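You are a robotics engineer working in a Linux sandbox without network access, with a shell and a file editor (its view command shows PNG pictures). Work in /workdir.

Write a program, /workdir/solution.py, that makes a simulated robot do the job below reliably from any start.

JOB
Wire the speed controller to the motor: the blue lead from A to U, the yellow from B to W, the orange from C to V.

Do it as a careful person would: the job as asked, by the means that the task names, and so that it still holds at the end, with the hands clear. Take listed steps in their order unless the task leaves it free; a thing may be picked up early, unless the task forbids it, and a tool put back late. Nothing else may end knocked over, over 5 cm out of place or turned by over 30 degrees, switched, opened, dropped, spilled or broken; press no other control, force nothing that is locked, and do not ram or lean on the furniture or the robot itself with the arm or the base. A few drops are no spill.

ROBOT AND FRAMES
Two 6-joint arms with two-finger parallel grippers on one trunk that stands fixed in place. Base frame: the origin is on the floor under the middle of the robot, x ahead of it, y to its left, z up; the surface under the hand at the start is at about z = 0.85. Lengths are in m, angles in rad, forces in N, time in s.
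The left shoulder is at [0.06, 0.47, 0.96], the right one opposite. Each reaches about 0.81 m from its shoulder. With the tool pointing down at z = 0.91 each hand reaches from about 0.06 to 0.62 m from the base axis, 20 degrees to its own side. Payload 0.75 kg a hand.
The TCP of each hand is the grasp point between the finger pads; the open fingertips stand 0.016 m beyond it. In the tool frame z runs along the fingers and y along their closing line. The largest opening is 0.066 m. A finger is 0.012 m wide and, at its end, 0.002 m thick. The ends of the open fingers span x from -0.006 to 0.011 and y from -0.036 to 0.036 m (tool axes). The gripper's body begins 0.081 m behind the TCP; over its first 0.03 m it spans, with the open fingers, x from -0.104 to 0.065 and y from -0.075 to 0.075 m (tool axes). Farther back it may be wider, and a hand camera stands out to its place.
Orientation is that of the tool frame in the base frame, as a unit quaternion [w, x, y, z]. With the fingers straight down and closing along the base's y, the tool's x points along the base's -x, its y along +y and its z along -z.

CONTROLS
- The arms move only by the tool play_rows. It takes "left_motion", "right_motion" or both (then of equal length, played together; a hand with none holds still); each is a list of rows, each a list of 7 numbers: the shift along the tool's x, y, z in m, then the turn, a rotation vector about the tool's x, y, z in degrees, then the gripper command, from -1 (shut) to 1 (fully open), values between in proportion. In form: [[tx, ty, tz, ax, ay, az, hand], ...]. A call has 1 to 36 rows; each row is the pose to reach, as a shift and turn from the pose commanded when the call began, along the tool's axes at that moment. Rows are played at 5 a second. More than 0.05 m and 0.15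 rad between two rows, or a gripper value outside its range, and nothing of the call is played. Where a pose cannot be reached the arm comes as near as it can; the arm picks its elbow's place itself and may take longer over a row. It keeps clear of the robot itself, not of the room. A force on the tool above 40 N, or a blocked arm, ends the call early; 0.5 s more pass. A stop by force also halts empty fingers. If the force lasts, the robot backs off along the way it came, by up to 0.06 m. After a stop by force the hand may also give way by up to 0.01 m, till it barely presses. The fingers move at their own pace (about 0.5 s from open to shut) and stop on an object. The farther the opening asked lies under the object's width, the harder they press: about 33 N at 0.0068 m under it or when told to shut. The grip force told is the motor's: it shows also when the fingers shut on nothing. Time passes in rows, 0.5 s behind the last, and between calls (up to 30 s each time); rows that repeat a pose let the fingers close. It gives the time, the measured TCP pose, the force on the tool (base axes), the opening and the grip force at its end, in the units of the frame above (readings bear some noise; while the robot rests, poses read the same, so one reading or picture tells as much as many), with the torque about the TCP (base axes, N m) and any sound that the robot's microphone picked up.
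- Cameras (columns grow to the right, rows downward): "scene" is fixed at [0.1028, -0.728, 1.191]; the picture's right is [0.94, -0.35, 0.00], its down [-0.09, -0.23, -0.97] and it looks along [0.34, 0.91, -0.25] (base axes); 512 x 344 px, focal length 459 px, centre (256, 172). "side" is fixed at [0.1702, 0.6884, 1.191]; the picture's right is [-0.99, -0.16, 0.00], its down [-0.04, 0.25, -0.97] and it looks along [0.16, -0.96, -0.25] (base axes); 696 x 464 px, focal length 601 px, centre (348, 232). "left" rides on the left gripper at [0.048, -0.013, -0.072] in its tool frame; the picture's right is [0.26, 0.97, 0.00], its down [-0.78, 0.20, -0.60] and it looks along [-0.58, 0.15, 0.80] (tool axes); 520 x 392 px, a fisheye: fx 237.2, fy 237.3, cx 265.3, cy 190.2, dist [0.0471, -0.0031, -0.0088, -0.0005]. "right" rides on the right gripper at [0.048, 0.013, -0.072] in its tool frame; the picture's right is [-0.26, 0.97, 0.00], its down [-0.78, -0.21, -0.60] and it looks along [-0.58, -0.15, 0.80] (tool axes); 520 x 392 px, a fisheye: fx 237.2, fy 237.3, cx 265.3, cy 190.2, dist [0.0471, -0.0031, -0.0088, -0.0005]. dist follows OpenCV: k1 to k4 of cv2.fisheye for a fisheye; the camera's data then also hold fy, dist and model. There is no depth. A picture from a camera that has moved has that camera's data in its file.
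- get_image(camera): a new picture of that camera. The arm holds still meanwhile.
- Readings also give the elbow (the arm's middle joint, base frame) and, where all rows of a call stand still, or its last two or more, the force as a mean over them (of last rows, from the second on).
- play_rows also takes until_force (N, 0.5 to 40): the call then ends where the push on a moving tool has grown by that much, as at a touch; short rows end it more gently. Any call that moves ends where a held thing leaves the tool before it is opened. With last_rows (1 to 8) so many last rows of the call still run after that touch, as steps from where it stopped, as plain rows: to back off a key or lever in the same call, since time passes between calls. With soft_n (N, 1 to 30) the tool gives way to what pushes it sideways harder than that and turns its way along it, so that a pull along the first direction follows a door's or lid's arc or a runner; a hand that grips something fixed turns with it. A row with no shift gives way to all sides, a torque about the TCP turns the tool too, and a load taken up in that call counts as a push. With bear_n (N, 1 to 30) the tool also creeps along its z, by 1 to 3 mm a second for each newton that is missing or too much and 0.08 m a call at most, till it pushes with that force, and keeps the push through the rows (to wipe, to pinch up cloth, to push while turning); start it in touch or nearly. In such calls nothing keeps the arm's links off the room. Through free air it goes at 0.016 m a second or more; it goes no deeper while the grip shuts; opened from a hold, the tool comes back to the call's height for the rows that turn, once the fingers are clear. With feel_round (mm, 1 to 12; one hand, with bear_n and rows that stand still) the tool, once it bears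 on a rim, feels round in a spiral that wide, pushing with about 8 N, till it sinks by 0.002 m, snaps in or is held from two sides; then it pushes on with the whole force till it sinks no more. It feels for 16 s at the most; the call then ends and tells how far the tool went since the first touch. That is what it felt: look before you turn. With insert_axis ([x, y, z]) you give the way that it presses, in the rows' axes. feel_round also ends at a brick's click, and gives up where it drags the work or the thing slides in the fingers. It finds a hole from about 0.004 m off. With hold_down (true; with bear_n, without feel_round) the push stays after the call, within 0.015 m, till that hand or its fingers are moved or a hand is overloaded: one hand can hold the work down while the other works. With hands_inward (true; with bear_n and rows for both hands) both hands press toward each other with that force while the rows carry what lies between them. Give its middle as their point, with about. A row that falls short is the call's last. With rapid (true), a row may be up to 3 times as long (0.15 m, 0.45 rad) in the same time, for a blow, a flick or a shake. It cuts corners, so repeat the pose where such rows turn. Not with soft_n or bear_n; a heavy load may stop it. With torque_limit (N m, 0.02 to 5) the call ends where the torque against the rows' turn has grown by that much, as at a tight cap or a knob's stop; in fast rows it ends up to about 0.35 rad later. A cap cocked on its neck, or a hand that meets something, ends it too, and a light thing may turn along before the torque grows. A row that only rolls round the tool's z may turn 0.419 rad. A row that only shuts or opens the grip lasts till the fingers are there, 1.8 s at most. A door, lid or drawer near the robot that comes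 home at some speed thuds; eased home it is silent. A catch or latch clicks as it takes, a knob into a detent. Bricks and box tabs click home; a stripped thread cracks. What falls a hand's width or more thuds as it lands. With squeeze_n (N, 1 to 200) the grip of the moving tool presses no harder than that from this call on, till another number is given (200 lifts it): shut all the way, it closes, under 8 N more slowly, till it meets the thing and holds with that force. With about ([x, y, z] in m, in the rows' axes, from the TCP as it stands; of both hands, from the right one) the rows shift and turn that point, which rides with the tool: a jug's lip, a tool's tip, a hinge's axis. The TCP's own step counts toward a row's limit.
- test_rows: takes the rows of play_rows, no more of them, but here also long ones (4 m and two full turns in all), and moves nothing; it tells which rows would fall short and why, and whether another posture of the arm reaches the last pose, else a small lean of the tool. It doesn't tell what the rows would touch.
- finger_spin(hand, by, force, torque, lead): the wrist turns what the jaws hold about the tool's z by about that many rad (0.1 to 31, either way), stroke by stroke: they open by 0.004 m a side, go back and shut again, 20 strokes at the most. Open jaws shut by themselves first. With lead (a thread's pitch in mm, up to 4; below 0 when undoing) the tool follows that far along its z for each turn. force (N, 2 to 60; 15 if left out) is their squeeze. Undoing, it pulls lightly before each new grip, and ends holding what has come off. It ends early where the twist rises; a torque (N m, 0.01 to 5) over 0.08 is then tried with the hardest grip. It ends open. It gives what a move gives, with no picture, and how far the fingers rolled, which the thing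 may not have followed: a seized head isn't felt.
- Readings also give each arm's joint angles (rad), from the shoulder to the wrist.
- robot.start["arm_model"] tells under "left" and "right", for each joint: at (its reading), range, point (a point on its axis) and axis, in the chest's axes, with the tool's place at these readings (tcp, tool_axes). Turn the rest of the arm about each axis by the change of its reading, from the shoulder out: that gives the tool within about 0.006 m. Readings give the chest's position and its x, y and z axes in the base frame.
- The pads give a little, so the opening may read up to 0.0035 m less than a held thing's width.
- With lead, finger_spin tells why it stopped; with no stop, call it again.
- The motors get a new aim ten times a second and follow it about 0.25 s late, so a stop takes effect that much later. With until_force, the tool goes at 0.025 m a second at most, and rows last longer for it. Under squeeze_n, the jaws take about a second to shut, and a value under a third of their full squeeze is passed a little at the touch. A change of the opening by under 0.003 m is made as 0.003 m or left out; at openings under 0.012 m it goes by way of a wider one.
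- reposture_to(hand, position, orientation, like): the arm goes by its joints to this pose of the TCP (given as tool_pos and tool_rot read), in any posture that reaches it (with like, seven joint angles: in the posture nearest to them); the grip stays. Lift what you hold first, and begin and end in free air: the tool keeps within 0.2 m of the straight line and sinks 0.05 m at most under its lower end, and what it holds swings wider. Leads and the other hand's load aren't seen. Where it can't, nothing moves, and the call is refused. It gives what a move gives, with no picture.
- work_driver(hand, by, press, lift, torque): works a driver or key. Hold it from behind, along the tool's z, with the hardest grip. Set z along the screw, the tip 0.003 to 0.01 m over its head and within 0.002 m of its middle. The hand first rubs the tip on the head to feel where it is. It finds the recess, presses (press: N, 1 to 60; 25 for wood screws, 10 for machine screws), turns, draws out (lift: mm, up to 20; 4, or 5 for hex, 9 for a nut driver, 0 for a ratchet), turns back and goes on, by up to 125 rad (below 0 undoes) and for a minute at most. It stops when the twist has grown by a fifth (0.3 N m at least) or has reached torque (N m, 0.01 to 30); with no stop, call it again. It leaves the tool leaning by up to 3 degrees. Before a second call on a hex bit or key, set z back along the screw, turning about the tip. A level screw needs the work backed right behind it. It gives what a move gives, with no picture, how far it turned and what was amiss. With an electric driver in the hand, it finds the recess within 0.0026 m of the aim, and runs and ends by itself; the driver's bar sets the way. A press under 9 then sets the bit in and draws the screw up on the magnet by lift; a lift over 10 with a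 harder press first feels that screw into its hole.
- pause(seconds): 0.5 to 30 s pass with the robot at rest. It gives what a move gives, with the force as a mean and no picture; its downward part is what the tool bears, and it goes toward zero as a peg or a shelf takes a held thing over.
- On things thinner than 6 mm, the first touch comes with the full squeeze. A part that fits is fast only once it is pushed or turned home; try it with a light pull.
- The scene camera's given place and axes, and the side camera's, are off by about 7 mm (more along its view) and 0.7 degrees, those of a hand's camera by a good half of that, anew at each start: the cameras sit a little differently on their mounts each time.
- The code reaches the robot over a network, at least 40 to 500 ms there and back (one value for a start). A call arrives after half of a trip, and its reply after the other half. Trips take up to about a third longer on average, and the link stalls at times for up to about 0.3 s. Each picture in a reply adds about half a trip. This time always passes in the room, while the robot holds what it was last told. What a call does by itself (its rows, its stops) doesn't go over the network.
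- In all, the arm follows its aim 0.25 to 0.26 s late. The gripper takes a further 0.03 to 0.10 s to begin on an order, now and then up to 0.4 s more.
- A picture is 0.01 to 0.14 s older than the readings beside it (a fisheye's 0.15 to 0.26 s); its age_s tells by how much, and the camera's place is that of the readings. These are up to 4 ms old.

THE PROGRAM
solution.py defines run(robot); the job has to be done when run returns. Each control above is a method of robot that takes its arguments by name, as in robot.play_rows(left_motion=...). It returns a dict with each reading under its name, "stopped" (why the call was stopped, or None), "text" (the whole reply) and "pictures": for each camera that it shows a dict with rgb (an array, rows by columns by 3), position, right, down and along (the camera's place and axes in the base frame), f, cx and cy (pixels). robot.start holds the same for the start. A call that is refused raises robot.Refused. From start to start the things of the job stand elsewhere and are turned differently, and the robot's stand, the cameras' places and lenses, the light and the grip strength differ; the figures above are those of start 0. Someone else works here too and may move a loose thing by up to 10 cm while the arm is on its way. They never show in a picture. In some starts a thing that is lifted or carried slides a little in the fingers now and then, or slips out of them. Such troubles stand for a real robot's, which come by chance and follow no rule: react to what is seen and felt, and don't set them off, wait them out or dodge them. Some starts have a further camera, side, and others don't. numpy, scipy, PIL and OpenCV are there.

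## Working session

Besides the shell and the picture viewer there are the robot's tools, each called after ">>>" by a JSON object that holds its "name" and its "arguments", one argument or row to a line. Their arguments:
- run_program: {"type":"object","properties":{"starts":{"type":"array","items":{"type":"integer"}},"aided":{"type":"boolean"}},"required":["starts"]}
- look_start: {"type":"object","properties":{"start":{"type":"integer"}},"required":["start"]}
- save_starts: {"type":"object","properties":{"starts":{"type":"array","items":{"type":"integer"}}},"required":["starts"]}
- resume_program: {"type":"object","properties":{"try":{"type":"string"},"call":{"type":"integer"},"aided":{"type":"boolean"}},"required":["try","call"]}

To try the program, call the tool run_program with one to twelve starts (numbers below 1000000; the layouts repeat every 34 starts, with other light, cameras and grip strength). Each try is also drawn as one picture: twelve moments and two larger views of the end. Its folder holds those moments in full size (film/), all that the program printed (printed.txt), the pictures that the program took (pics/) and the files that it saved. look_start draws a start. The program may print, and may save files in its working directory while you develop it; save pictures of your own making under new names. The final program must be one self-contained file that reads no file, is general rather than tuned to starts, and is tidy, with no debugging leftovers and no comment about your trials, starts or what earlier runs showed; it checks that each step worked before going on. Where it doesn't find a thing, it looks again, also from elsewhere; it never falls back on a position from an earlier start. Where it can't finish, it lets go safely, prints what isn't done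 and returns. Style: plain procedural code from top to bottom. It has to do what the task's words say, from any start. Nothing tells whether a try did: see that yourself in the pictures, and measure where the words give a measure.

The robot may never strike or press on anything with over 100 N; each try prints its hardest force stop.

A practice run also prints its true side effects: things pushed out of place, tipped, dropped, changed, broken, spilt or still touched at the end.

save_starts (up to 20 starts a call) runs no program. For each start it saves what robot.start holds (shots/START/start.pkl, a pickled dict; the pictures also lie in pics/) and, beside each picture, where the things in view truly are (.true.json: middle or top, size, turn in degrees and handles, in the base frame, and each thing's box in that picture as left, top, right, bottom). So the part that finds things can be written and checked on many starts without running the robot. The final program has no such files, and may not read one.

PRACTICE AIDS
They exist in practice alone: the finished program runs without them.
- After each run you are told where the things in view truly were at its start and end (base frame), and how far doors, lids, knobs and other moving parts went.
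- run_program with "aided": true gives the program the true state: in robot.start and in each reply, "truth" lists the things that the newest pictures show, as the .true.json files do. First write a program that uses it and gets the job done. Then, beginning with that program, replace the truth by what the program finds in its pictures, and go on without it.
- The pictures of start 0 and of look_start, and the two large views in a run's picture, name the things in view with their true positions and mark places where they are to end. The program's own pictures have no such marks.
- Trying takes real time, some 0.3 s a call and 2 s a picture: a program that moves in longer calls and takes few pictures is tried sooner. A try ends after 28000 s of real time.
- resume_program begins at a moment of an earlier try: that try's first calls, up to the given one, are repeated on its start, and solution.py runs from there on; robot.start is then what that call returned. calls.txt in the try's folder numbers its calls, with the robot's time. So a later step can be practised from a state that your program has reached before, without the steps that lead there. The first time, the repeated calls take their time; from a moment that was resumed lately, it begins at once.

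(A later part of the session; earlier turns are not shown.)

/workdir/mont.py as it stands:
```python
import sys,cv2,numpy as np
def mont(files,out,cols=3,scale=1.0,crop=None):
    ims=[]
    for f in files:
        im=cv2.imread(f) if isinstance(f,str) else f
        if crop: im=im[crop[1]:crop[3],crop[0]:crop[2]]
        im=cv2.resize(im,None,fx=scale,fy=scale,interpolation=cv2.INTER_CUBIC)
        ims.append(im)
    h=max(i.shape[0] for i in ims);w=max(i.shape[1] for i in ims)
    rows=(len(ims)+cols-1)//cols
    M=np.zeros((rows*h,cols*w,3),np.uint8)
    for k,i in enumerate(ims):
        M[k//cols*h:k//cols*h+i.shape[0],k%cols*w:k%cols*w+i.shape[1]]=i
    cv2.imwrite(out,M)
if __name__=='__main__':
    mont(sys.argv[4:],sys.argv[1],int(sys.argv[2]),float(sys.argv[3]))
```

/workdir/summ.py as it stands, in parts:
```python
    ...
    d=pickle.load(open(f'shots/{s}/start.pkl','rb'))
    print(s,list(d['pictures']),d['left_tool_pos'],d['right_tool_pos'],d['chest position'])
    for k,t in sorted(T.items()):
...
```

View /workdir/v/a.png

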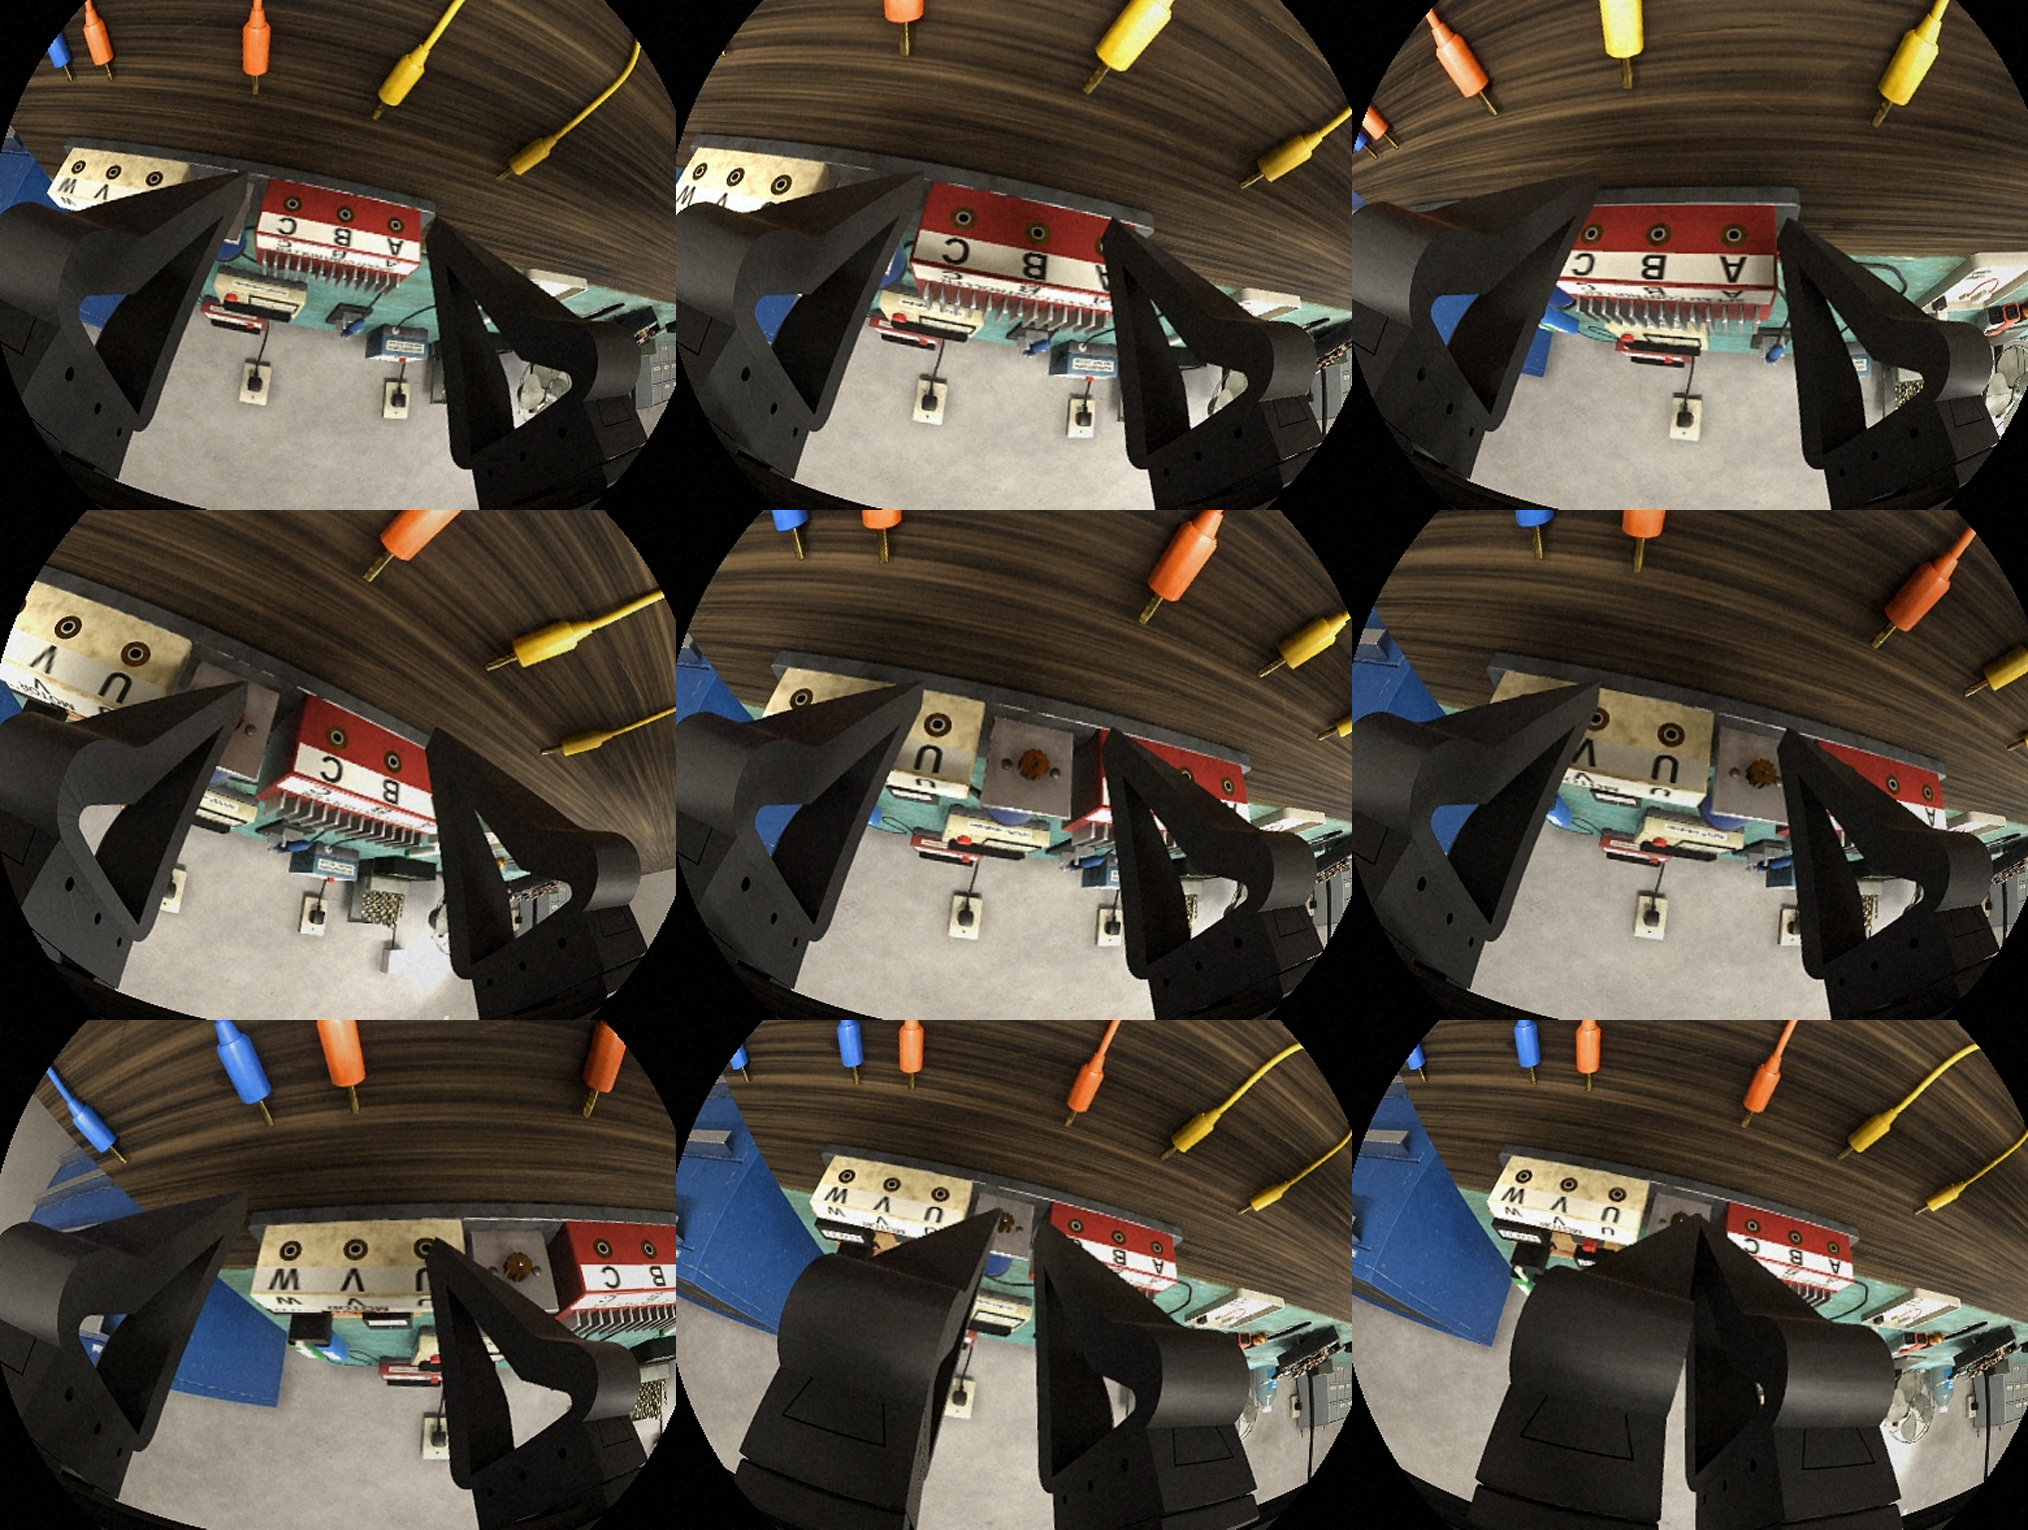

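```bash
cd /workdir; cat > kin.py <<'E'
import numpy as np
from scipy.spatial.transform import Rotation as Rot
J=[0,1,3,4,5,6]
def T_of(p,R):
    T=np.eye(4);T[:3,:3]=R;T[:3,3]=p;return T
def pose(r,h):
    q=r[h+'_tool_rot']; return T_of(r[h+'_tool_pos'], Rot.from_quat([q[1],q[2],q[3],q[0]]).as_matrix())
def orient(yaw,tilt,roll=0):
    return Rot.from_euler('ZXY',[yaw,roll,180-tilt],degrees=True).as_matrix()
def model(start,h):
    m=start['arm_model'][h]
    C=T_of(start['chest position'],np.array(start['chest axes']).T)
    ax=np.array(m['axis'])[J]; ax/=np.linalg.norm(ax,axis=1)[:,None]
    R=Rot.from_matrix(np.array(m['tool_axes']).T).as_matrix()
    return dict(at=np.array(m['at'])[J],pt=np.array(m['point'])[J],ax=ax,T=T_of(m['tcp'],R),C=T_of([0,0,0.96],np.eye(3)))
def fk(m,q):
    T=m['C'].copy(); P=[];A=[]
    for j in range(6):
        P.append(T[:3,:3]@m['pt'][j]+T[:3,3]); A.append(T[:3,:3]@m['ax'][j])
        R=Rot.from_rotvec(m['ax'][j]*(q[j]-m['at'][j])).as_matrix()
        T=T@T_of(m['pt'][j]-R@m['pt'][j],R)
    T=T@m['T']; P=np.array(P);A=np.array(A)
    return T,np.vstack([np.cross(A,T[:3,3]-P).T,A.T])
def diff(T,G):
    return np.r_[G[:3,3]-T[:3,3],Rot.from_matrix(G[:3,:3]@T[:3,:3].T).as_rotvec()]
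def ik(m,G,q):
    q=np.array(q,float)
    for i in range(30):
        T,Jc=fk(m,q); e=diff(T,G)
        if np.abs(e).max()<1e-7: break
        d=Jc.T@np.linalg.solve(Jc@Jc.T+1e-6*np.eye(6),e); q+=d*min(1,0.3/np.abs(d).max())
    return q
def row(T0,T,g):
    D=np.linalg.inv(T0)@T
    return [*map(float,D[:3,3]),*map(float,np.degrees(Rot.from_matrix(D[:3,:3]).as_rotvec())),g]
def quat(R):
    q=Rot.from_matrix(R).as_quat(); return [float(q[3]),*map(float,q[:3])]
E
cat > solution.py <<'E'
import numpy as np, pickle, sys
sys.path.insert(0,'/workdir')
from kin import *
def run(robot):
    LOG=[]
    M={h:model(robot.start,h) for h in ['left','right']}
    def rec(r,h,C,tag):
        LOG.append(dict(h=h,C=C.copy(),tag=tag,**{k:v for k,v in r.items() if k not in('pictures','truth')}))
    for h,p,park in [('right',[0.42,-0.12,0.97],[0.25,-0.3,1.08]),('left',[0.42,0.08,0.97],None)]:
        if h=='right':
            robot.reposture_to(hand='left',position=[0.25,0.3,1.08],orientation=quat(orient(0,0)))
        C=T_of(p,orient(0,20))
        r=robot.reposture_to(hand=h,position=p,orientation=quat(C[:3,:3])); rec(r,h,C,'rep')
        q0=ik(M[h],C,np.array(r[h+'_joint angles'])[J])
        for j in range(6):
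            a=0.006 if j<3 else 0.012
            for k in [1,2,3,4,5,6,5,4,3,2,1,0,-1,-2,-3,-2,-1,0]:
                q=q0.copy(); q[j]+=a*k
                G=fk(M[h],q)[0]
                r=robot.play_rows(**{h+'_motion':[row(C,G,1)]}); C=G; rec(r,h,C,j)
        r=robot.pause(seconds=3); rec(r,h,C,'pause')
        r=robot.reposture_to(hand=h,position=p,orientation=quat(C[:3,:3])); rec(r,h,C,'rep')
        if park: robot.reposture_to(hand=h,position=park,orientation=quat(orient(0,0)))
    pickle.dump((LOG,{k:v for k,v in robot.start.items() if k!='pictures'}),open('log.pkl','wb'))
E
```

```text
(no output)
```

>>> {"name": "run_program", "arguments": {
  "starts": [0],
  "aided": true
}}

```text
start 0: the program ran to its end; ended at 190 s after 224 calls; force stops 0; side effects: none; picture: runs/004_start0/film.png
truly, at the start (base frame, m): yellow lead middle [0.298, 0.137, 0.853]; yellow plug middle [0.385, 0.169, 0.856], turned -101.0 degrees; yellow plug middle [0.366, 0.075, 0.856], turned -101.0 degrees; orange lead middle [0.288, -0.045, 0.853]; orange plug middle [0.366, 0.003, 0.856], turned -90.0 degrees; orange plug middle [0.366, -0.093, 0.856], turned -90.0 degrees; blue lead middle [0.289, -0.179, 0.853]; blue plug middle [0.367, -0.13, 0.856], turned -89.0 degrees; blue plug middle [0.369, -0.226, 0.856], turned -89.0 degrees; motor test stand middle [0.487, -0.015, 0.883], turned -90.0 degrees; receiver switch middle [0.563, -0.096, 0.873], slid to 0.0 (shut 0.0, open 0.01); servo test board middle [0.595, -0.14, 0.872], turned -84.0 degrees; servo arm middle [0.627, -0.182, 0.899], turned to -0.0 degrees (shut -50.0, open 50.0)
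truly, at the end (base frame, m): yellow lead middle [0.298, 0.137, 0.853]; yellow plug middle [0.385, 0.169, 0.856], turned -101.0 degrees; yellow plug middle [0.366, 0.075, 0.856], turned -101.0 degrees; orange lead middle [0.288, -0.045, 0.853]; orange plug middle [0.366, 0.003, 0.856], turned -90.0 degrees; orange plug middle [0.366, -0.093, 0.856], turned -90.0 degrees; blue lead middle [0.289, -0.179, 0.853]; blue plug middle [0.367, -0.13, 0.856], turned -89.0 degrees; blue plug middle [0.369, -0.226, 0.856], turned -89.0 degrees; motor test stand middle [0.487, -0.015, 0.883], turned -90.0 degrees; receiver switch middle [0.563, -0.096, 0.873], slid to 0.0 (shut 0.0, open 0.01); servo test board middle [0.595, -0.14, 0.872], turned -84.0 degrees; tester button middle [0.717, -0.037, 0.89], slid to -0.0 (shut 0.0, open 0.003); servo arm middle [0.627, -0.182, 0.899], turned to -0.0 degrees (shut -50.0, open 50.0); spares tray middle [0.59, 0.365, 0.857], turned -87.0 degrees; battery tester middle [0.75, 0.0, 0.872], turned -94.0 degrees
truly, parts that move: receiver switch slides from 0 (shut) to 10 (open) mm: 0 at the start, 0 to 0 on the way, 0 at the end; servo arm turns from -50 (shut) to 50 (open) degrees: -0 at the start, -0 to -0 on the way, -0 at the end; tester button slides from 0 (shut) to 3 (open) mm: -0 at the start, -0 to -0 on the way, -0 at the end
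```

```bash
cd /workdir; python3 -c "import matplotlib" ; cat > an1.py <<'E'
import pickle,numpy as np,sys
from kin import *
np.set_printoptions(linewidth=200,precision=1,suppress=True)
LOG,start=pickle.load(open(sys.argv[1],'rb'))
M={h:model(start,h) for h in ['left','right']}
for e in LOG:
    h=e['h']
    if h!=sys.argv[2]: continue
    q=np.array(e[h+'_joint angles'])[J]
    T=pose(e,h); qm=ik(M[h],T,q); qc=ik(M[h],e['C'],q)
    if e['tag']=='rep': q0=qc; print(q)
    Jc=fk(M[h],qm)[1]
    tau=Jc.T@np.r_[e[h+'_force'],e[h+'_ft_torque']]
    print(e['tag'],'cmd %.0f'%((qc-q0).sum()*1000),'ikq-q',np.round((qm-q)*1000).astype(int),'meas-cmd',(qm-qc)*1000,'tau',tau)
E
python3 an1.py runs/004_start0/log.pkl left | cut -c1-150
```

```text
[ 0.9  0.5  1.3 -0.3  1.2  1. ]
rep cmd 0 ikq-q [ 0  0  1 -2  0  1] meas-cmd [-1.2  5.6 15.8  7.8  5.  -7. ] tau [-0.3  0.7  1.8  0.1  1.2 -0. ]
0 cmd 6 ikq-q [ 0  0  0  0 -2 -1] meas-cmd [-4.3  7.1 11.8  7.8  3.7 -4.3] tau [-0.2  0.8  1.9  0.2  1.2 -0. ]
0 cmd 12 ikq-q [-1  1  1  1 -1 -1] meas-cmd [-4.1  7.9 10.2  5.4 -2.9 -2.6] tau [ 0.2 -0.3 -0.1  0.1  0.1 -0. ]
0 cmd 18 ikq-q [ 1  0  2 -1 -2 -1] meas-cmd [-3.7  7.6 11.1  2.7 -3.4  0.5] tau [-0.  -0.4 -0.3 -0.  -0.   0. ]
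0 cmd 24 ikq-q [ 1 -1  3 -1 -3  1] meas-cmd [-3.9  6.9 12.4  3.1 -4.4  2.4] tau [ 0.2 -0.7 -0.1  0.1  0.3 -0. ]
0 cmd 30 ikq-q [ 1  1  1 -2 -1  0] meas-cmd [-1.9  8.1 10.4  2.5 -2.5  2. ] tau [0.2 0.1 0.9 0.2 0.7 0. ]
0 cmd 36 ikq-q [ 1 -1  2 -1 -3  0] meas-cmd [-6.   7.3 11.7  3.6 -4.7  0. ] tau [-0.4 -0.3  0.4 -0.1  0.5 -0. ]
0 cmd 30 ikq-q [-1 -1  2 -1 -1  1] meas-cmd [ 0.1  7.7 11.4  3.6 -4.8  0.2] tau [-0.3  0.1  0.3 -0.1  0.2  0. ]
0 cmd 24 ikq-q [ 1 -1  2 -2  1  1] meas-cmd [ 4.9  7.6 11.1  2.5 -2.9  0.9] tau [ 0.2 -0.1  0.6  0.2  0.5  0. ]
0 cmd 18 ikq-q [ 0  0  2 -1 -2 -1] meas-cmd [ 1.8  8.2 11.2  3.6 -5.2 -2. ] tau [ 0.2 -0.4  0.2  0.   0.4 -0. ]
0 cmd 12 ikq-q [ 1  0  1  0 -2  0] meas-cmd [ 2.3  8.3 10.3  4.1 -5.2 -1.6] tau [ 0.2 -0.   0.1  0.1  0.1  0. ]
0 cmd 6 ikq-q [ 1  0  2 -1  0 -1] meas-cmd [ 1.4  8.5 11.4  3.5 -5.8 -2. ] tau [ 0.2  0.  -0.3  0.1 -0.2  0. ]
0 cmd 0 ikq-q [1 0 1 0 0 1] meas-cmd [ 4.5  8.9 10.8  3.7 -5.9 -0.9] tau [ 0.4 -0.7 -0.7  0.  -0.3 -0. ]
0 cmd -6 ikq-q [ 2  0  1 -1  1  0] meas-cmd [ 4.1  8.7 10.8  3.2 -5.  -1.3] tau [ 0.  -0.4 -0.4 -0.1 -0.1 -0. ]
0 cmd -12 ikq-q [-1  1 -1 -1 -1  1] meas-cmd [ 4.8  9.8 10.7  3.5 -6.5 -0.3] tau [-0.3 -0.2  0.2 -0.1  0.3 -0. ]
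0 cmd -18 ikq-q [ 0  1  1 -1  0  0] meas-cmd [ 5.2  9.6 11.   3.  -6.  -1.6] tau [-0.   0.4  0.5  0.1  0.2  0. ]
0 cmd -12 ikq-q [ 0  1  2 -1 -1  0] meas-cmd [-1.5  9.1 11.8  2.9 -6.2 -0.2] tau [-0.1  0.3  1.1  0.1  0.7  0. ]
0 cmd -6 ikq-q [ 0  3 -2 -1  3  0] meas-cmd [-6.  11.   7.6  3.5 -0.9 -0. ] tau [ 0.2 -0.2  0.4  0.1  0.4 -0. ]
0 cmd 0 ikq-q [1 1 0 1 0 0] meas-cmd [-2.9  9.5 10.1  4.9 -3.9 -0.8] tau [-0.3 -0.   0.9  0.   0.7 -0. ]
1 cmd 6 ikq-q [ 1  0  1 -1  0  1] meas-cmd [-2.1  6.  10.9  2.8 -0.9  0.5] tau [-0.8 -0.1  1.  -0.1  0.8  0. ]
1 cmd 12 ikq-q [-2 -1  0  1  0  1] meas-cmd [-3.1  4.9  9.8  4.2 -3.5  2.1] tau [ 0.1 -1.  -0.4  0.   0.2  0. ]
1 cmd 18 ikq-q [ 0  3 -3  1  3 -2] meas-cmd [-1.9  7.   7.   3.9 -0.9  3.8] tau [ 0.2 -0.   0.5  0.1  0.5 -0. ]
1 cmd 24 ikq-q [-1 -1 -1  1  0 -1] meas-cmd [-2.1  3.8 11.1  4.2 -5.4  1. ] tau [-0.3 -0.5 -0.1 -0.1  0.2  0. ]
1 cmd 30 ikq-q [ 1  1 -2 -2  4  2] meas-cmd [-0.7  7.5  9.2  1.1 -2.1  3.8] tau [-0.2  0.6  1.1  0.1  0.6 -0. ]
1 cmd 36 ikq-q [ 0  0 -1  0  1  0] meas-cmd [-1.5  9.3 10.1  3.  -0.1  1.4] tau [-0.4  0.3  1.2  0.   0.8 -0. ]
1 cmd 30 ikq-q [ 0  0 -1 -1  0 -1] meas-cmd [-1.1 15.   5.6  2.6  6.5  0.3] tau [-0.4  0.7  1.7  0.1  1.   0. ]
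1 cmd 24 ikq-q [0 0 0 1 1 0] meas-cmd [-1.5 21.6  4.7  4.3 -0.  -3.7] tau [ 0.5  0.  -0.5  0.1 -0.4  0. ]
1 cmd 18 ikq-q [-1 -1  0  2 -2 -3] meas-cmd [-2.  26.3  6.8  5.7 -3.2 -8.1] tau [ 0.1 -0.2 -1.1 -0.2 -0.8 -0. ]
1 cmd 12 ikq-q [ 0  1  0  2 -1 -2] meas-cmd [-1.8 32.   6.9  5.7 -3.  -7.9] tau [ 0.9 -0.2 -1.8  0.1 -1.3  0. ]
1 cmd 6 ikq-q [ 0  0 -2  1  3 -1] meas-cmd [-1.6 36.4  4.8  4.8  2.5 -6.7] tau [ 0.6  0.2 -1.6  0.  -1.4  0. ]
1 cmd 0 ikq-q [ 0  1 -1  2  2 -2] meas-cmd [-1.8 36.3  9.   6.   3.  -5.6] tau [-0.1  0.8  0.3  0.  -0.2 -0. ]
1 cmd -6 ikq-q [0 0 0 0 0 0] meas-cmd [-1.8 37.4 10.   3.8  3.1 -3.5] tau [-0.3  1.2  0.1 -0.  -0.4  0. ]
1 cmd -12 ikq-q [-1  1 -2  1  3  0] meas-cmd [-2.  34.5  7.6  2.4 -0.9 -0.3] tau [ 0.1  0.3 -1.5 -0.1 -1.3 -0. ]
1 cmd -18 ikq-q [0 0 0 0 1 1] meas-cmd [-1.2 35.4 10.   0.7  0.8  0.4] tau [ 0.2  0.8 -0.5  0.1 -0.8  0. ]
1 cmd -12 ikq-q [ 0 -1  1  0  0  1] meas-cmd [-1.7 28.7 10.3  1.4 -3.3  0.2] tau [ 0.1 -0.7 -1.9 -0.1 -1.2  0. ]
1 cmd -6 ikq-q [ 0 -1  2 -2  0  0] meas-cmd [-1.  22.3 13.2  1.2 -5.9 -0.4] tau [ 0.1 -0.1 -1.4 -0.2 -1.1 -0. ]
1 cmd 0 ikq-q [ 0  2 -1  1  3  0] meas-cmd [-1.3 17.3 13.4 -0.2 -5.1  1.8] tau [ 0.4  0.2 -0.4  0.2 -0.5  0. ]
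2 cmd 6 ikq-q [ 0  3 -2  0  3  0] meas-cmd [-1.  17.9  7.  -0.8 -0.8  1.6] tau [ 0.2 -0.7 -1.5 -0.2 -0.9 -0.1]
2 cmd 12 ikq-q [ 0  1 -1  2  1  0] meas-cmd [-1.4 16.6  5.4  0.7 -2.9  1.6] tau [ 0.5 -0.4 -1.1  0.  -0.7 -0. ]
2 cmd 18 ikq-q [ 1  2 -1  0  2  1] meas-cmd [-0.8 17.3  9.3 -1.1 -3.9  4.4] tau [ 0.1  0.  -0.5 -0.  -0.4 -0. ]
2 cmd 24 ikq-q [ 0  2 -3  1  1  1] meas-cmd [-1.2 17.4  7.5 -0.2 -2.7  4.1] tau [ 0.2 -0.2 -1.  -0.  -0.7  0. ]
2 cmd 30 ikq-q [ 1  2 -3  0  2  0] meas-cmd [-0.7 17.6  5.  -1.  -1.9  3.2] tau [ 0.2  0.1 -1.  -0.1 -0.9 -0. ]
2 cmd 36 ikq-q [ 0  1 -1  1 -1 -2] meas-cmd [-1.3 16.7  7.6  4.   0.9  1.9] tau [ 0.2  0.2 -0.1 -0.  -0.2 -0. ]
2 cmd 30 ikq-q [ 0  1 -1  1 -1  1] meas-cmd [-1.1 16.5 14.   4.   0.8  2.1] tau [ 0.2  1.1  0.8  0.1  0.2 -0. ]
2 cmd 24 ikq-q [ 1  1 -1  0 -1  1] meas-cmd [-0.9 16.4 19.7  3.2 -1.3  4.8] tau [-0.1  0.3  0.3  0.1  0.1  0. ]
2 cmd 18 ikq-q [ 1  0  2 -2 -1  2] meas-cmd [-0.3 15.  23.2  0.8 -1.2  5.6] tau [-0.2  0.8  1.3  0.1  0.6 -0. ]
2 cmd 12 ikq-q [ 1  1 -1 -1  2  0] meas-cmd [-0.8 16.6 22.4  2.2 -1.4 -0.1] tau [-0.1  0.8  0.9  0.2  0.4  0. ]
2 cmd 6 ikq-q [-1  1  0 -1  0  0] meas-cmd [-0.7 16.  23.1  1.9 -5.2  1.8] tau [0.  1.  1.1 0.2 0.5 0. ]
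2 cmd 0 ikq-q [-3  0  0  2  0 -1] meas-cmd [-2.  15.  21.9  5.5 -5.1  0.5] tau [ 0.   0.8  1.3  0.2  0.6 -0. ]
2 cmd -6 ikq-q [-1  2 -2 -1  3  2] meas-cmd [-0.8 16.9 22.4  2.6 -0.5  3.3] tau [0.3 0.2 0.4 0.2 0.3 0. ]
2 cmd -12 ikq-q [-1  1 -3 -2  3  2] meas-cmd [-0.2 16.2 16.   1.5  4.2  3.7] tau [-0.4  0.2  0.5 -0.   0.4  0. ]
2 cmd -18 ikq-q [-1  0  0 -1  0 -1] meas-cmd [-0.5 15.3 18.2  1.9  1.5  3. ] tau [0.2 0.8 0.7 0.2 0.2 0. ]
2 cmd -12 ikq-q [-1  0 -1  1  1  2] meas-cmd [-0.7 15.6 11.4  2.4 -2.5  3.2] tau [ 0.3  0.4  0.3  0.1  0.1 -0. ]
2 cmd -6 ikq-q [-1  0 -1  0  0  0] meas-cmd [-0.2 15.7  5.7  1.5 -1.6 -0.2] tau [-0.1 -0.1 -0.3 -0.1 -0.2 -0. ]
2 cmd 0 ikq-q [-1 -1  2  0 -2  1] meas-cmd [-0.4 14.2 15.5  1.4 -9.9  2.9] tau [ 0.  -0.5 -1.1 -0.1 -0.6  0. ]
3 cmd 12 ikq-q [ 0  2 -2 -1  3  0] meas-cmd [ 0.4 17.  12.3 -6.7 -4.2  3.7] tau [ 0.3 -0.4 -1.3 -0.1 -0.8  0. ]
3 cmd 24 ikq-q [-1  0  3  1 -3 -1] meas-cmd [  0.   14.1  21.4  -0.8 -10.5   2.4] tau [-0.3  0.3 -0.  -0.1 -0.2  0. ]
3 cmd 36 ikq-q [-1  0  1  1 -1 -2] meas-cmd [-0.2 14.7 19.2  1.3 -6.9  1.9] tau [ 0.4 -0.3 -0.7 -0.  -0.4 -0. ]
3 cmd 48 ikq-q [ 0  0  3  0 -2  0] meas-cmd [ 0.2 14.  21.2  0.4 -9.9  3.9] tau [ 0.6 -0.5 -1.2  0.  -0.7  0. ]
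3 cmd 60 ikq-q [ 0 -1  1  1 -1 -2] meas-cmd [ 0.1 13.4 21.2 -4.2 -4.9  1.2] tau [ 0.1  0.8  0.8  0.   0.2 -0. ]
3 cmd 72 ikq-q [ 0  1 -1  2  3 -1] meas-cmd [ 0.  15.3 17.2 -1.2 -2.7  0.7] tau [-0.1 -0.  -0.4 -0.1 -0.3  0. ]
3 cmd 60 ikq-q [-1  0  0  2  1  0] meas-cmd [-0.2 14.3 19.   9.  -4.5  1.3] tau [ 0.2  0.2  0.2  0.1  0.  -0. ]
3 cmd 48 ikq-q [ 0  0  1  0  0 -1] meas-cmd [ 0.5 14.  19.3  5.  -7.4  4.5] tau [ 0.3 -0.4 -1.1  0.  -0.7  0. ]
3 cmd 36 ikq-q [0 0 0 0 0 1] meas-cmd [ 0.9 13.9 20.7  7.7 -6.  -0.8] tau [-0.1 -0.2 -0.3 -0.  -0.2  0. ]
3 cmd 24 ikq-q [ 0  0 -1  0  0  0] meas-cmd [ 0.1 14.2 19.5  5.9 -7.5 -1.9] tau [-0.  -0.2 -0.5 -0.  -0.4  0. ]
3 cmd 12 ikq-q [ 0 -1 -1  0 -1 -1] meas-cmd [ 0.3 13.8 20.1  2.8 -8.1 -1.7] tau [ 0.3 -0.  -0.6  0.1 -0.5 -0. ]
3 cmd 0 ikq-q [ 1  0 -2 -2  1  1] meas-cmd [ 1.1 14.3 18.9  3.8 -2.2  1. ] tau [-0.1  0.5  1.5  0.2  1.   0. ]
3 cmd -12 ikq-q [ 0  1 -2  0  1  2] meas-cmd [ 0.7 15.1 16.4  1.9 -2.4  2.1] tau [-0.2  0.7  1.3  0.2  0.7 -0. ]
3 cmd -24 ikq-q [ 0 -1  1 -1  0 -1] meas-cmd [ 0.4 13.6 19.8  5.6 -7.6  1. ] tau [-0.1  0.3  0.2  0.   0.1  0. ]
3 cmd -36 ikq-q [0 0 0 0 0 0] meas-cmd [ 0.2 14.1 18.5  4.1 -5.7  3.8] tau [ 0.3 -0.1 -0.4  0.1 -0.2 -0. ]
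3 cmd -24 ikq-q [ 0 -1  1 -1 -2  1] meas-cmd [ 0.3 13.3 19.5 -3.5 -5.1  4.8] tau [ 0.   0.4  0.6  0.1  0.3 -0. ]
3 cmd -12 ikq-q [ 0  0 -1  0  0 -1] meas-cmd [ 0.2 14.3 17.4 -3.  -3.3  3. ] tau [ 0.   0.1  0.  -0.1  0.  -0. ]
3 cmd 0 ikq-q [ 0 -1  0  0  1  1] meas-cmd [ 0.5 13.7 18.4 -2.4 -7.   4.7] tau [ 0.2 -0.1 -0.5 -0.1 -0.3 -0.1]
4 cmd 12 ikq-q [ 0 -1  0 -1 -1  0] meas-cmd [ 0.2 13.7 18.3  2.4 -7.2 -0.6] tau [-0.1  0.3  0.4  0.   0.1 -0. ]
4 cmd 24 ikq-q [ 0 -1  1 -1 -1 -1] meas-cmd [  0.1  13.3  19.6   2.3 -12.7   0.5] tau [ 0.1  0.5  0.3  0.1 -0.1 -0. ]
4 cmd 36 ikq-q [ 0 -1  0 -1  1 -2] meas-cmd [ 0.1 13.7 16.9  2.6 -3.7 -3. ] tau [-0.1  0.4  0.8  0.1  0.4 -0. ]
4 cmd 48 ikq-q [ 0 -1  1 -1  0 -2] meas-cmd [ 0.2 13.1 17.4  2.5 -7.8  0. ] tau [-0.1  0.2  0.3  0.1  0.1  0. ]
4 cmd 60 ikq-q [-1  0  0 -1  0  0] meas-cmd [ -0.2  14.1  16.5   2.6 -12.9  -1.3] tau [ 0.3 -0.3 -0.7  0.  -0.5  0. ]
4 cmd 72 ikq-q [ 0 -1  1  1 -2 -1] meas-cmd [ 0.1 13.  12.5  3.9 -2.3 -1.3] tau [-0.5  0.2  1.1 -0.   0.8 -0. ]
4 cmd 60 ikq-q [ 0 -1  0 -2 -1  1] meas-cmd [ 0.8 13.5  4.6  1.1 10.6  0.8] tau [-0.1  0.2  1.3  0.1  0.9 -0. ]
4 cmd 48 ikq-q [ 0  0 -2 -1  1  1] meas-cmd [ 0.7 14.9  2.3  2.2  7.3  0.6] tau [-0.3  0.2  0.1 -0.   0.1  0. ]
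4 cmd 36 ikq-q [-1 -2  1  0 -3 -1] meas-cmd [-0.4 12.9  5.4  3.4  8.8 -1.1] tau [0.1 0.2 0.4 0.1 0.3 0. ]
4 cmd 24 ikq-q [ 0  1 -1  0  2  1] meas-cmd [ 0.3 15.3  5.4  2.7  4.   0.5] tau [-0.1 -0.2 -0.8 -0.  -0.5  0.1]
4 cmd 12 ikq-q [ 0 -1  1 -1 -1  1] meas-cmd [ 0.6 13.2  8.7  2.5  7.6  0.2] tau [-0.1 -0.   0.2 -0.1  0.2 -0. ]
4 cmd 0 ikq-q [ 0  0 -1  0  1 -1] meas-cmd [ 0.2 14.5  8.4  2.9  6.3 -2.3] tau [-0.1 -0.5 -0.4 -0.  -0.1  0. ]
4 cmd -12 ikq-q [ 0  0 -2 -2  0  1] meas-cmd [ 0.5 14.7  8.   1.5  6.   0.2] tau [-0.1 -0.1  0.1  0.   0.2  0. ]
4 cmd -24 ikq-q [-1  0 -1  0  1  1] meas-cmd [-0.1 14.5  8.4  2.9  4.1 -0.9] tau [ 0.4  0.3 -0.2  0.2 -0.2  0. ]
4 cmd -36 ikq-q [-1  0 -1  0  0  1] meas-cmd [-0.2 14.3  8.7  3.3  4.4  0.7] tau [ 0.4 -0.2 -0.2  0.1 -0.  -0. ]
4 cmd -24 ikq-q [ 0  1 -2 -1  2  2] meas-cmd [ 0.3 14.9  7.7  2.1 -5.3  1.2] tau [ 0.  -0.  -0.4 -0.1 -0.4  0. ]
4 cmd -12 ikq-q [ 0  0 -1 -2  0  1] meas-cmd [  0.5  14.   11.    0.8 -10.8   1. ] tau [ 0.1 -0.2 -0.9 -0.1 -0.7  0. ]
4 cmd 0 ikq-q [-1 -1  1  2 -1  1] meas-cmd [-0.3 13.1 14.3  2.7 -9.3  2.2] tau [ 0.1  0.5  0.3  0.1 -0.1  0. ]
5 cmd 12 ikq-q [-1 -1  0  1  0  0] meas-cmd [-0.3 13.5 13.4  2.6 -1.2 -6.9] tau [-0.2  0.9  1.2  0.1  0.5 -0. ]
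5 cmd 24 ikq-q [ 0  0 -1  0  1 -2] meas-cmd [ 0.1 14.1 12.4  1.6 -2.9 -1.9] tau [-0.1 -0.4 -0.2 -0.1  0.   0. ]
5 cmd 36 ikq-q [ 0  0 -2  1  2 -1] meas-cmd [ 0.5 14.4 14.6  1.7 -5.6 -4.7] tau [ 0.   0.  -0.2 -0.  -0.3  0. ]
5 cmd 48 ikq-q [ 0 -1  2  0 -2  0] meas-cmd [ 0.4 13.1 17.1  1.3 -2.3 -4.8] tau [ 0.4 -0.2 -0.   0.1  0.1 -0. ]
5 cmd 60 ikq-q [-1 -1  2  1 -2 -1] meas-cmd [-0.1 13.1 16.6  2.5 -3.4 -3.3] tau [ 0.5  0.  -0.4  0.1 -0.3 -0. ]
5 cmd 72 ikq-q [ 0 -1  2 -1 -1  1] meas-cmd [ 0.7 13.6 16.3  0.6 -4.2 -1.8] tau [ 0.  -0.5 -0.4 -0.1 -0.1 -0. ]
5 cmd 60 ikq-q [ 0 -2  3 -1 -1  1] meas-cmd [ 0.3 12.8 17.2  2.1 -2.9  1.1] tau [-0.6  0.6  0.9 -0.1  0.4  0. ]
5 cmd 48 ikq-q [-1 -1  2  1 -2 -1] meas-cmd [-0.1 13.1 16.4  2.5 -3.1  8.6] tau [-0.1  0.1 -0.1  0.  -0.1  0. ]
5 cmd 36 ikq-q [ 0 -2  3  0 -3  0] meas-cmd [ 0.3 12.6 17.5  2.8 -4.5  3. ] tau [ 0.3  0.5  0.3  0.1 -0.  -0. ]
5 cmd 24 ikq-q [ 0 -1  1  0 -1  0] meas-cmd [ 0.1 13.2 15.6  3.4 -4.2  8.3] tau [ 0.2 -0.2 -0.4  0.1 -0.2  0. ]
5 cmd 12 ikq-q [ 0 -1 -1  1  2 -1] meas-cmd [ 0.3 13.9 14.1  4.7 -1.8 -0.6] tau [ 0.4 -0.2 -0.4  0.  -0.3 -0.1]
5 cmd 0 ikq-q [ 0  0 -1 -1  2  1] meas-cmd [ 0.7 14.3 13.4  3.4 -3.4  6.3] tau [-0.1  0.2 -0.5 -0.  -0.4  0. ]
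5 cmd -12 ikq-q [ 0 -1  0  0  1  0] meas-cmd [ 0.6 13.9 14.2  3.7 -4.3  2. ] tau [ 0.7  0.3 -0.5  0.2 -0.5 -0. ]
5 cmd -24 ikq-q [ 0 -1  0 -1  1  2] meas-cmd [ 0.5 13.6 15.   3.6 -4.9  2. ] tau [ 0.2 -0.1 -0.2  0.  -0.1 -0. ]
5 cmd -36 ikq-q [-1  0 -1  1  2 -2] meas-cmd [-0.1 14.3 13.4  5.4 -3.2  0.4] tau [-0.3  0.1  0.1 -0.1 -0.   0. ]
5 cmd -24 ikq-q [-1  0 -1  0  1 -1] meas-cmd [ 0.  14.5 14.   0.9 -4.7  0.1] tau [ 0.3 -0.4 -0.6  0.1 -0.2  0. ]
5 cmd -12 ikq-q [ 0  2  0  0  3 -1] meas-cmd [  0.2  14.   14.6   4.2  -2.3 -10.9] tau [-0.2  0.1  0.6 -0.1  0.4 -0. ]
5 cmd 0 ikq-q [ 0  0  2 -1  0  2] meas-cmd [ 0.5 12.7 17.1  3.  -5.2 -3.4] tau [0.2 1.  1.  0.2 0.3 0. ]
pause cmd 0 ikq-q [ 0 -1  0 -1  2  1] meas-cmd [ 0.5 13.6 14.7  3.2 -3.7 -4. ] tau [-0.  -0.   0.3  0.   0.2  0. ]
[ 0.9  0.5  1.3 -0.3  1.2  1. ]
rep cmd 0 ikq-q [ 0 -1  0 -1  2  1] meas-cmd [ 0.5 13.5 14.4  3.2 -3.4 -4. ] tau [-0.4  0.2  0.5 -0.1  0.3  0. ]Traceback (most recent call last):
  File "<string>", line 1, in <module>
    import matplotlib
ModuleNotFoundError: No module named 'matplotlib'
```

```bash
cd /workdir; python3 - <<'E'
import pickle,numpy as np
from kin import *
np.set_printoptions(linewidth=200,precision=4,suppress=True)
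for s in range(0,34,3):
    d=pickle.load(open(f'shots/{s}/start.pkl','rb'))
    for h in ['left','right']:
        p=d['pictures'][h]
        C=T_of(p['position'],np.array([p['right'],p['down'],p['along']]).T)
        X=np.linalg.inv(pose(d,h))@C
        print(s,h,p['rgb'].shape,p['f'],p['fy'],p['cx'],p['cy'],p['dist'],X[:3,3],X[:3,2])
E
python3 mont.py v/a.png 4 0.95 shots/{1,2,3,4,5,6,7,8}/pics/000_left.png shots/{1,2,3,4}/pics/000_right.png
```

```text
0 left (392, 520, 3) 237.2 237.3 265.3 190.2 [ 0.0471 -0.0031 -0.0088 -0.0005] [ 0.0482 -0.013  -0.0708] [-0.5775  0.1509  0.8022]
0 right (392, 520, 3) 237.2 237.3 265.3 190.2 [ 0.0471 -0.0031 -0.0088 -0.0005] [ 0.0483  0.0127 -0.0722] [-0.5767 -0.1541  0.8023]
3 left (392, 520, 3) 237.2 237.3 265.3 190.2 [ 0.0471 -0.0031 -0.0088 -0.0005] [ 0.0488 -0.0129 -0.071 ] [-0.5779  0.1539  0.8015]
3 right (392, 520, 3) 237.2 237.3 265.3 190.2 [ 0.0471 -0.0031 -0.0088 -0.0005] [ 0.0481  0.0133 -0.0725] [-0.5757 -0.1537  0.8031]
6 left (392, 520, 3) 237.2 237.3 265.3 190.2 [ 0.0471 -0.0031 -0.0088 -0.0005] [ 0.0485 -0.0129 -0.0706] [-0.5771  0.1545  0.802 ]
6 right (392, 520, 3) 237.2 237.3 265.3 190.2 [ 0.0471 -0.0031 -0.0088 -0.0005] [ 0.0485  0.0126 -0.0723] [-0.5761 -0.1536  0.8028]
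9 left (392, 520, 3) 237.2 237.3 265.3 190.2 [ 0.0471 -0.0031 -0.0088 -0.0005] [ 0.0491 -0.0128 -0.0705] [-0.5766  0.1536  0.8024]
9 right (392, 520, 3) 237.2 237.3 265.3 190.2 [ 0.0471 -0.0031 -0.0088 -0.0005] [ 0.0481  0.0128 -0.0726] [-0.5767 -0.1534  0.8025]
12 left (392, 520, 3) 237.2 237.3 265.3 190.2 [ 0.0471 -0.0031 -0.0088 -0.0005] [ 0.0482 -0.013  -0.071 ] [-0.5758  0.1545  0.8029]
12 right (392, 520, 3) 237.2 237.3 265.3 190.2 [ 0.0471 -0.0031 -0.0088 -0.0005] [ 0.0481  0.0131 -0.0724] [-0.576  -0.1524  0.803 ]
15 left (392, 520, 3) 237.2 237.3 265.3 190.2 [ 0.0471 -0.0031 -0.0088 -0.0005] [ 0.0483 -0.0128 -0.0711] [-0.5764  0.1519  0.8029]
15 right (392, 520, 3) 237.2 237.3 265.3 190.2 [ 0.0471 -0.0031 -0.0088 -0.0005] [ 0.0485  0.0126 -0.0722] [-0.5768 -0.1533  0.8023]
18 left (392, 520, 3) 237.2 237.3 265.3 190.2 [ 0.0471 -0.0031 -0.0088 -0.0005] [ 0.0483 -0.0131 -0.0706] [-0.5768  0.1528  0.8025]
18 right (392, 520, 3) 237.2 237.3 265.3 190.2 [ 0.0471 -0.0031 -0.0088 -0.0005] [ 0.0483  0.0128 -0.0722] [-0.5781 -0.1535  0.8013]
21 left (392, 520, 3) 237.2 237.3 265.3 190.2 [ 0.0471 -0.0031 -0.0088 -0.0005] [ 0.0487 -0.0128 -0.0706] [-0.576   0.1525  0.8033]
21 right (392, 520, 3) 237.2 237.3 265.3 190.2 [ 0.0471 -0.0031 -0.0088 -0.0005] [ 0.0486  0.0131 -0.0724] [-0.5756 -0.1529  0.8033]
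24 left (392, 520, 3) 237.2 237.3 265.3 190.2 [ 0.0471 -0.0031 -0.0088 -0.0005] [ 0.0481 -0.0127 -0.0702] [-0.5761  0.155   0.8025]
24 right (392, 520, 3) 237.2 237.3 265.3 190.2 [ 0.0471 -0.0031 -0.0088 -0.0005] [ 0.0484  0.0121 -0.0724] [-0.5771 -0.1515  0.8025]
27 left (392, 520, 3) 237.2 237.3 265.3 190.2 [ 0.0471 -0.0031 -0.0088 -0.0005] [ 0.0486 -0.0127 -0.0712] [-0.5774  0.1515  0.8022]
27 right (392, 520, 3) 237.2 237.3 265.3 190.2 [ 0.0471 -0.0031 -0.0088 -0.0005] [ 0.0483  0.0128 -0.0725] [-0.5772 -0.1546  0.8019]
30 left (392, 520, 3) 237.2 237.3 265.3 190.2 [ 0.0471 -0.0031 -0.0088 -0.0005] [ 0.0483 -0.013  -0.0712] [-0.5769  0.1542  0.8021]
30 right (392, 520, 3) 237.2 237.3 265.3 190.2 [ 0.0471 -0.0031 -0.0088 -0.0005] [ 0.0481  0.013  -0.0723] [-0.5758 -0.1506  0.8036]
33 left (392, 520, 3) 237.2 237.3 265.3 190.2 [ 0.0471 -0.0031 -0.0088 -0.0005] [ 0.0487 -0.0129 -0.0713] [-0.575   0.1528  0.8037]
33 right (392, 520, 3) 237.2 237.3 265.3 190.2 [ 0.0471 -0.0031 -0.0088 -0.0005] [ 0.0481  0.0128 -0.0722] [-0.575  -0.1523  0.8038]
```

View /workdir/v/a.png

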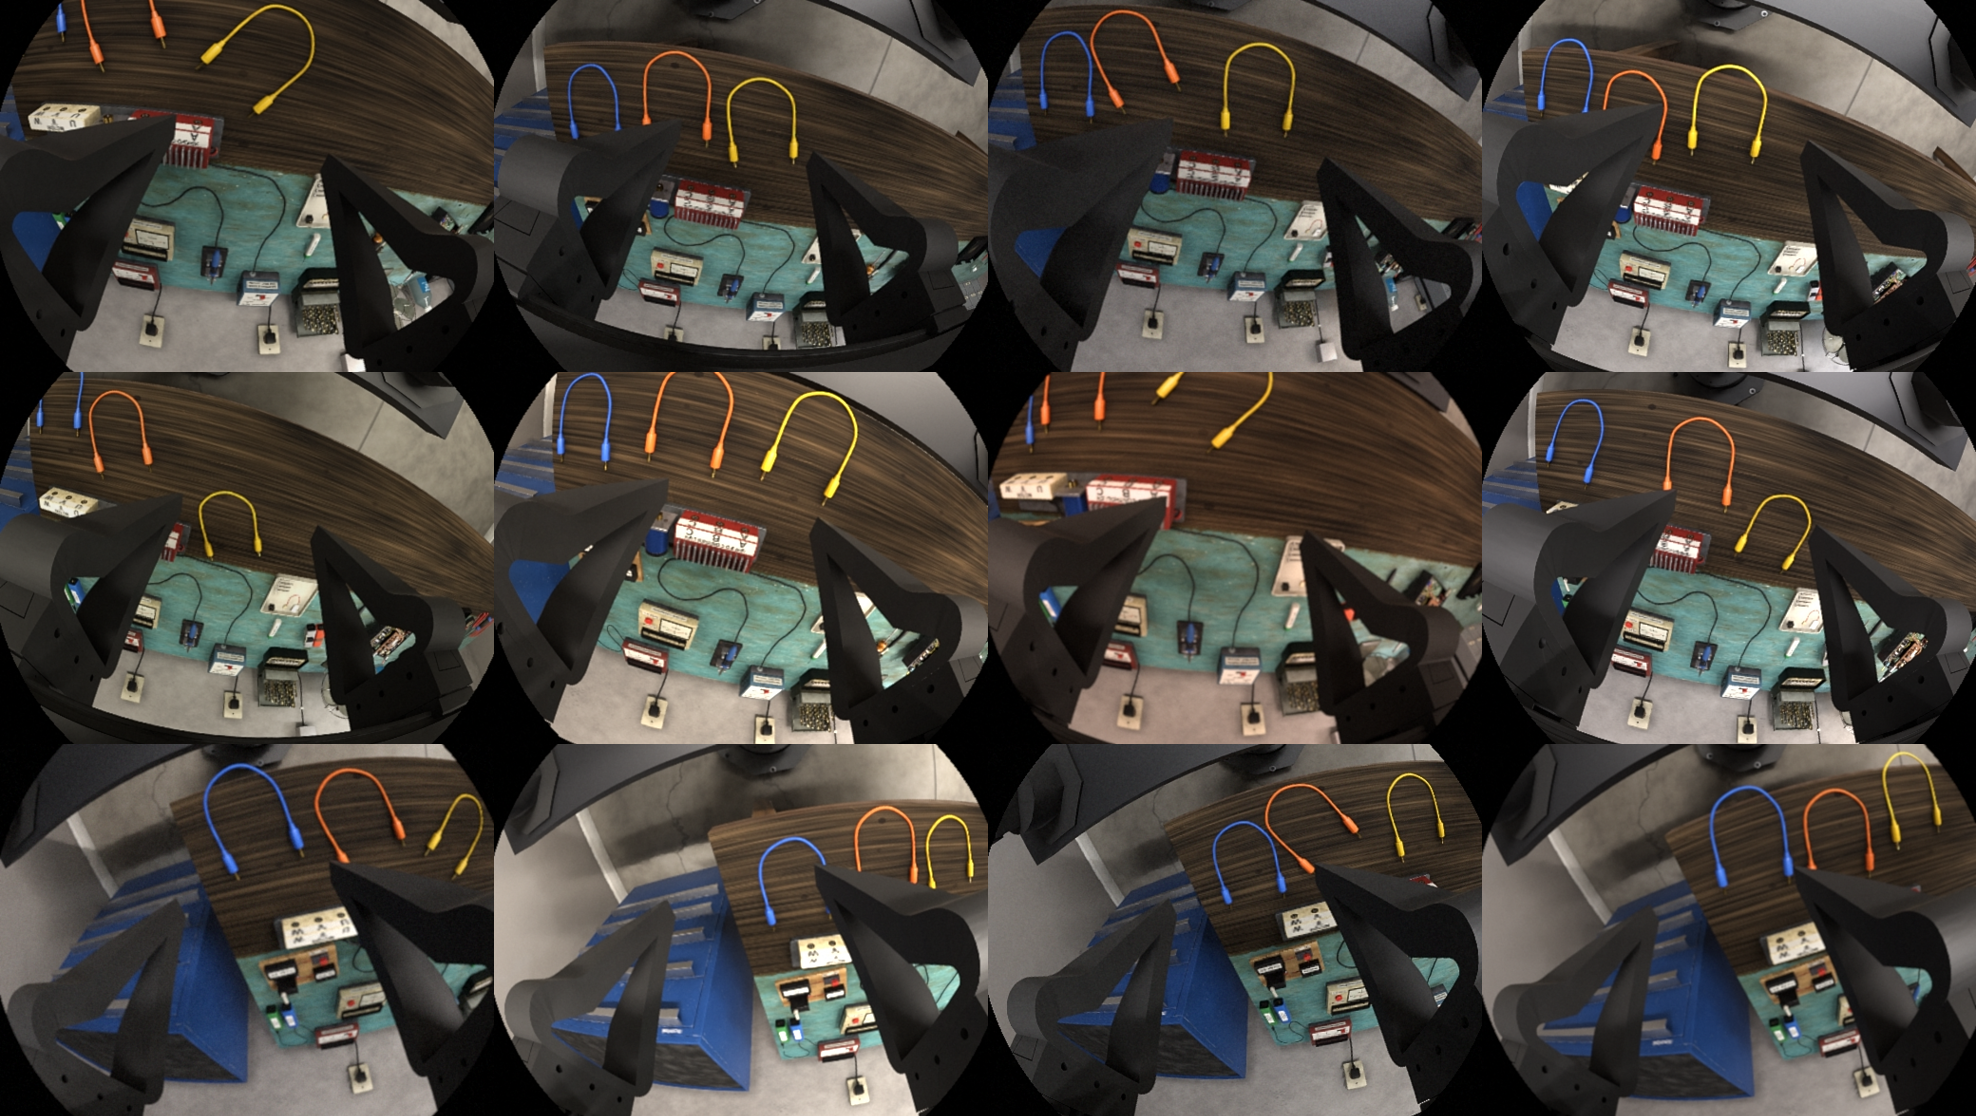

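```bash
cd /workdir; python3 - <<'E'
import cv2
from mont import mont
P='runs/003_start0/pics/'
a=cv2.imread(P+'008_left.png');b=cv2.imread(P+'025_left.png');c=cv2.imread(P+'015_left.png');d=cv2.imread(P+'018_left.png')
mont([a[120:250,170:380],b[120:250,170:380],c[50:180,310:520],d[0:130,310:520]],'v/a.png',2,4.5)
E
```

```text
(no output)
```

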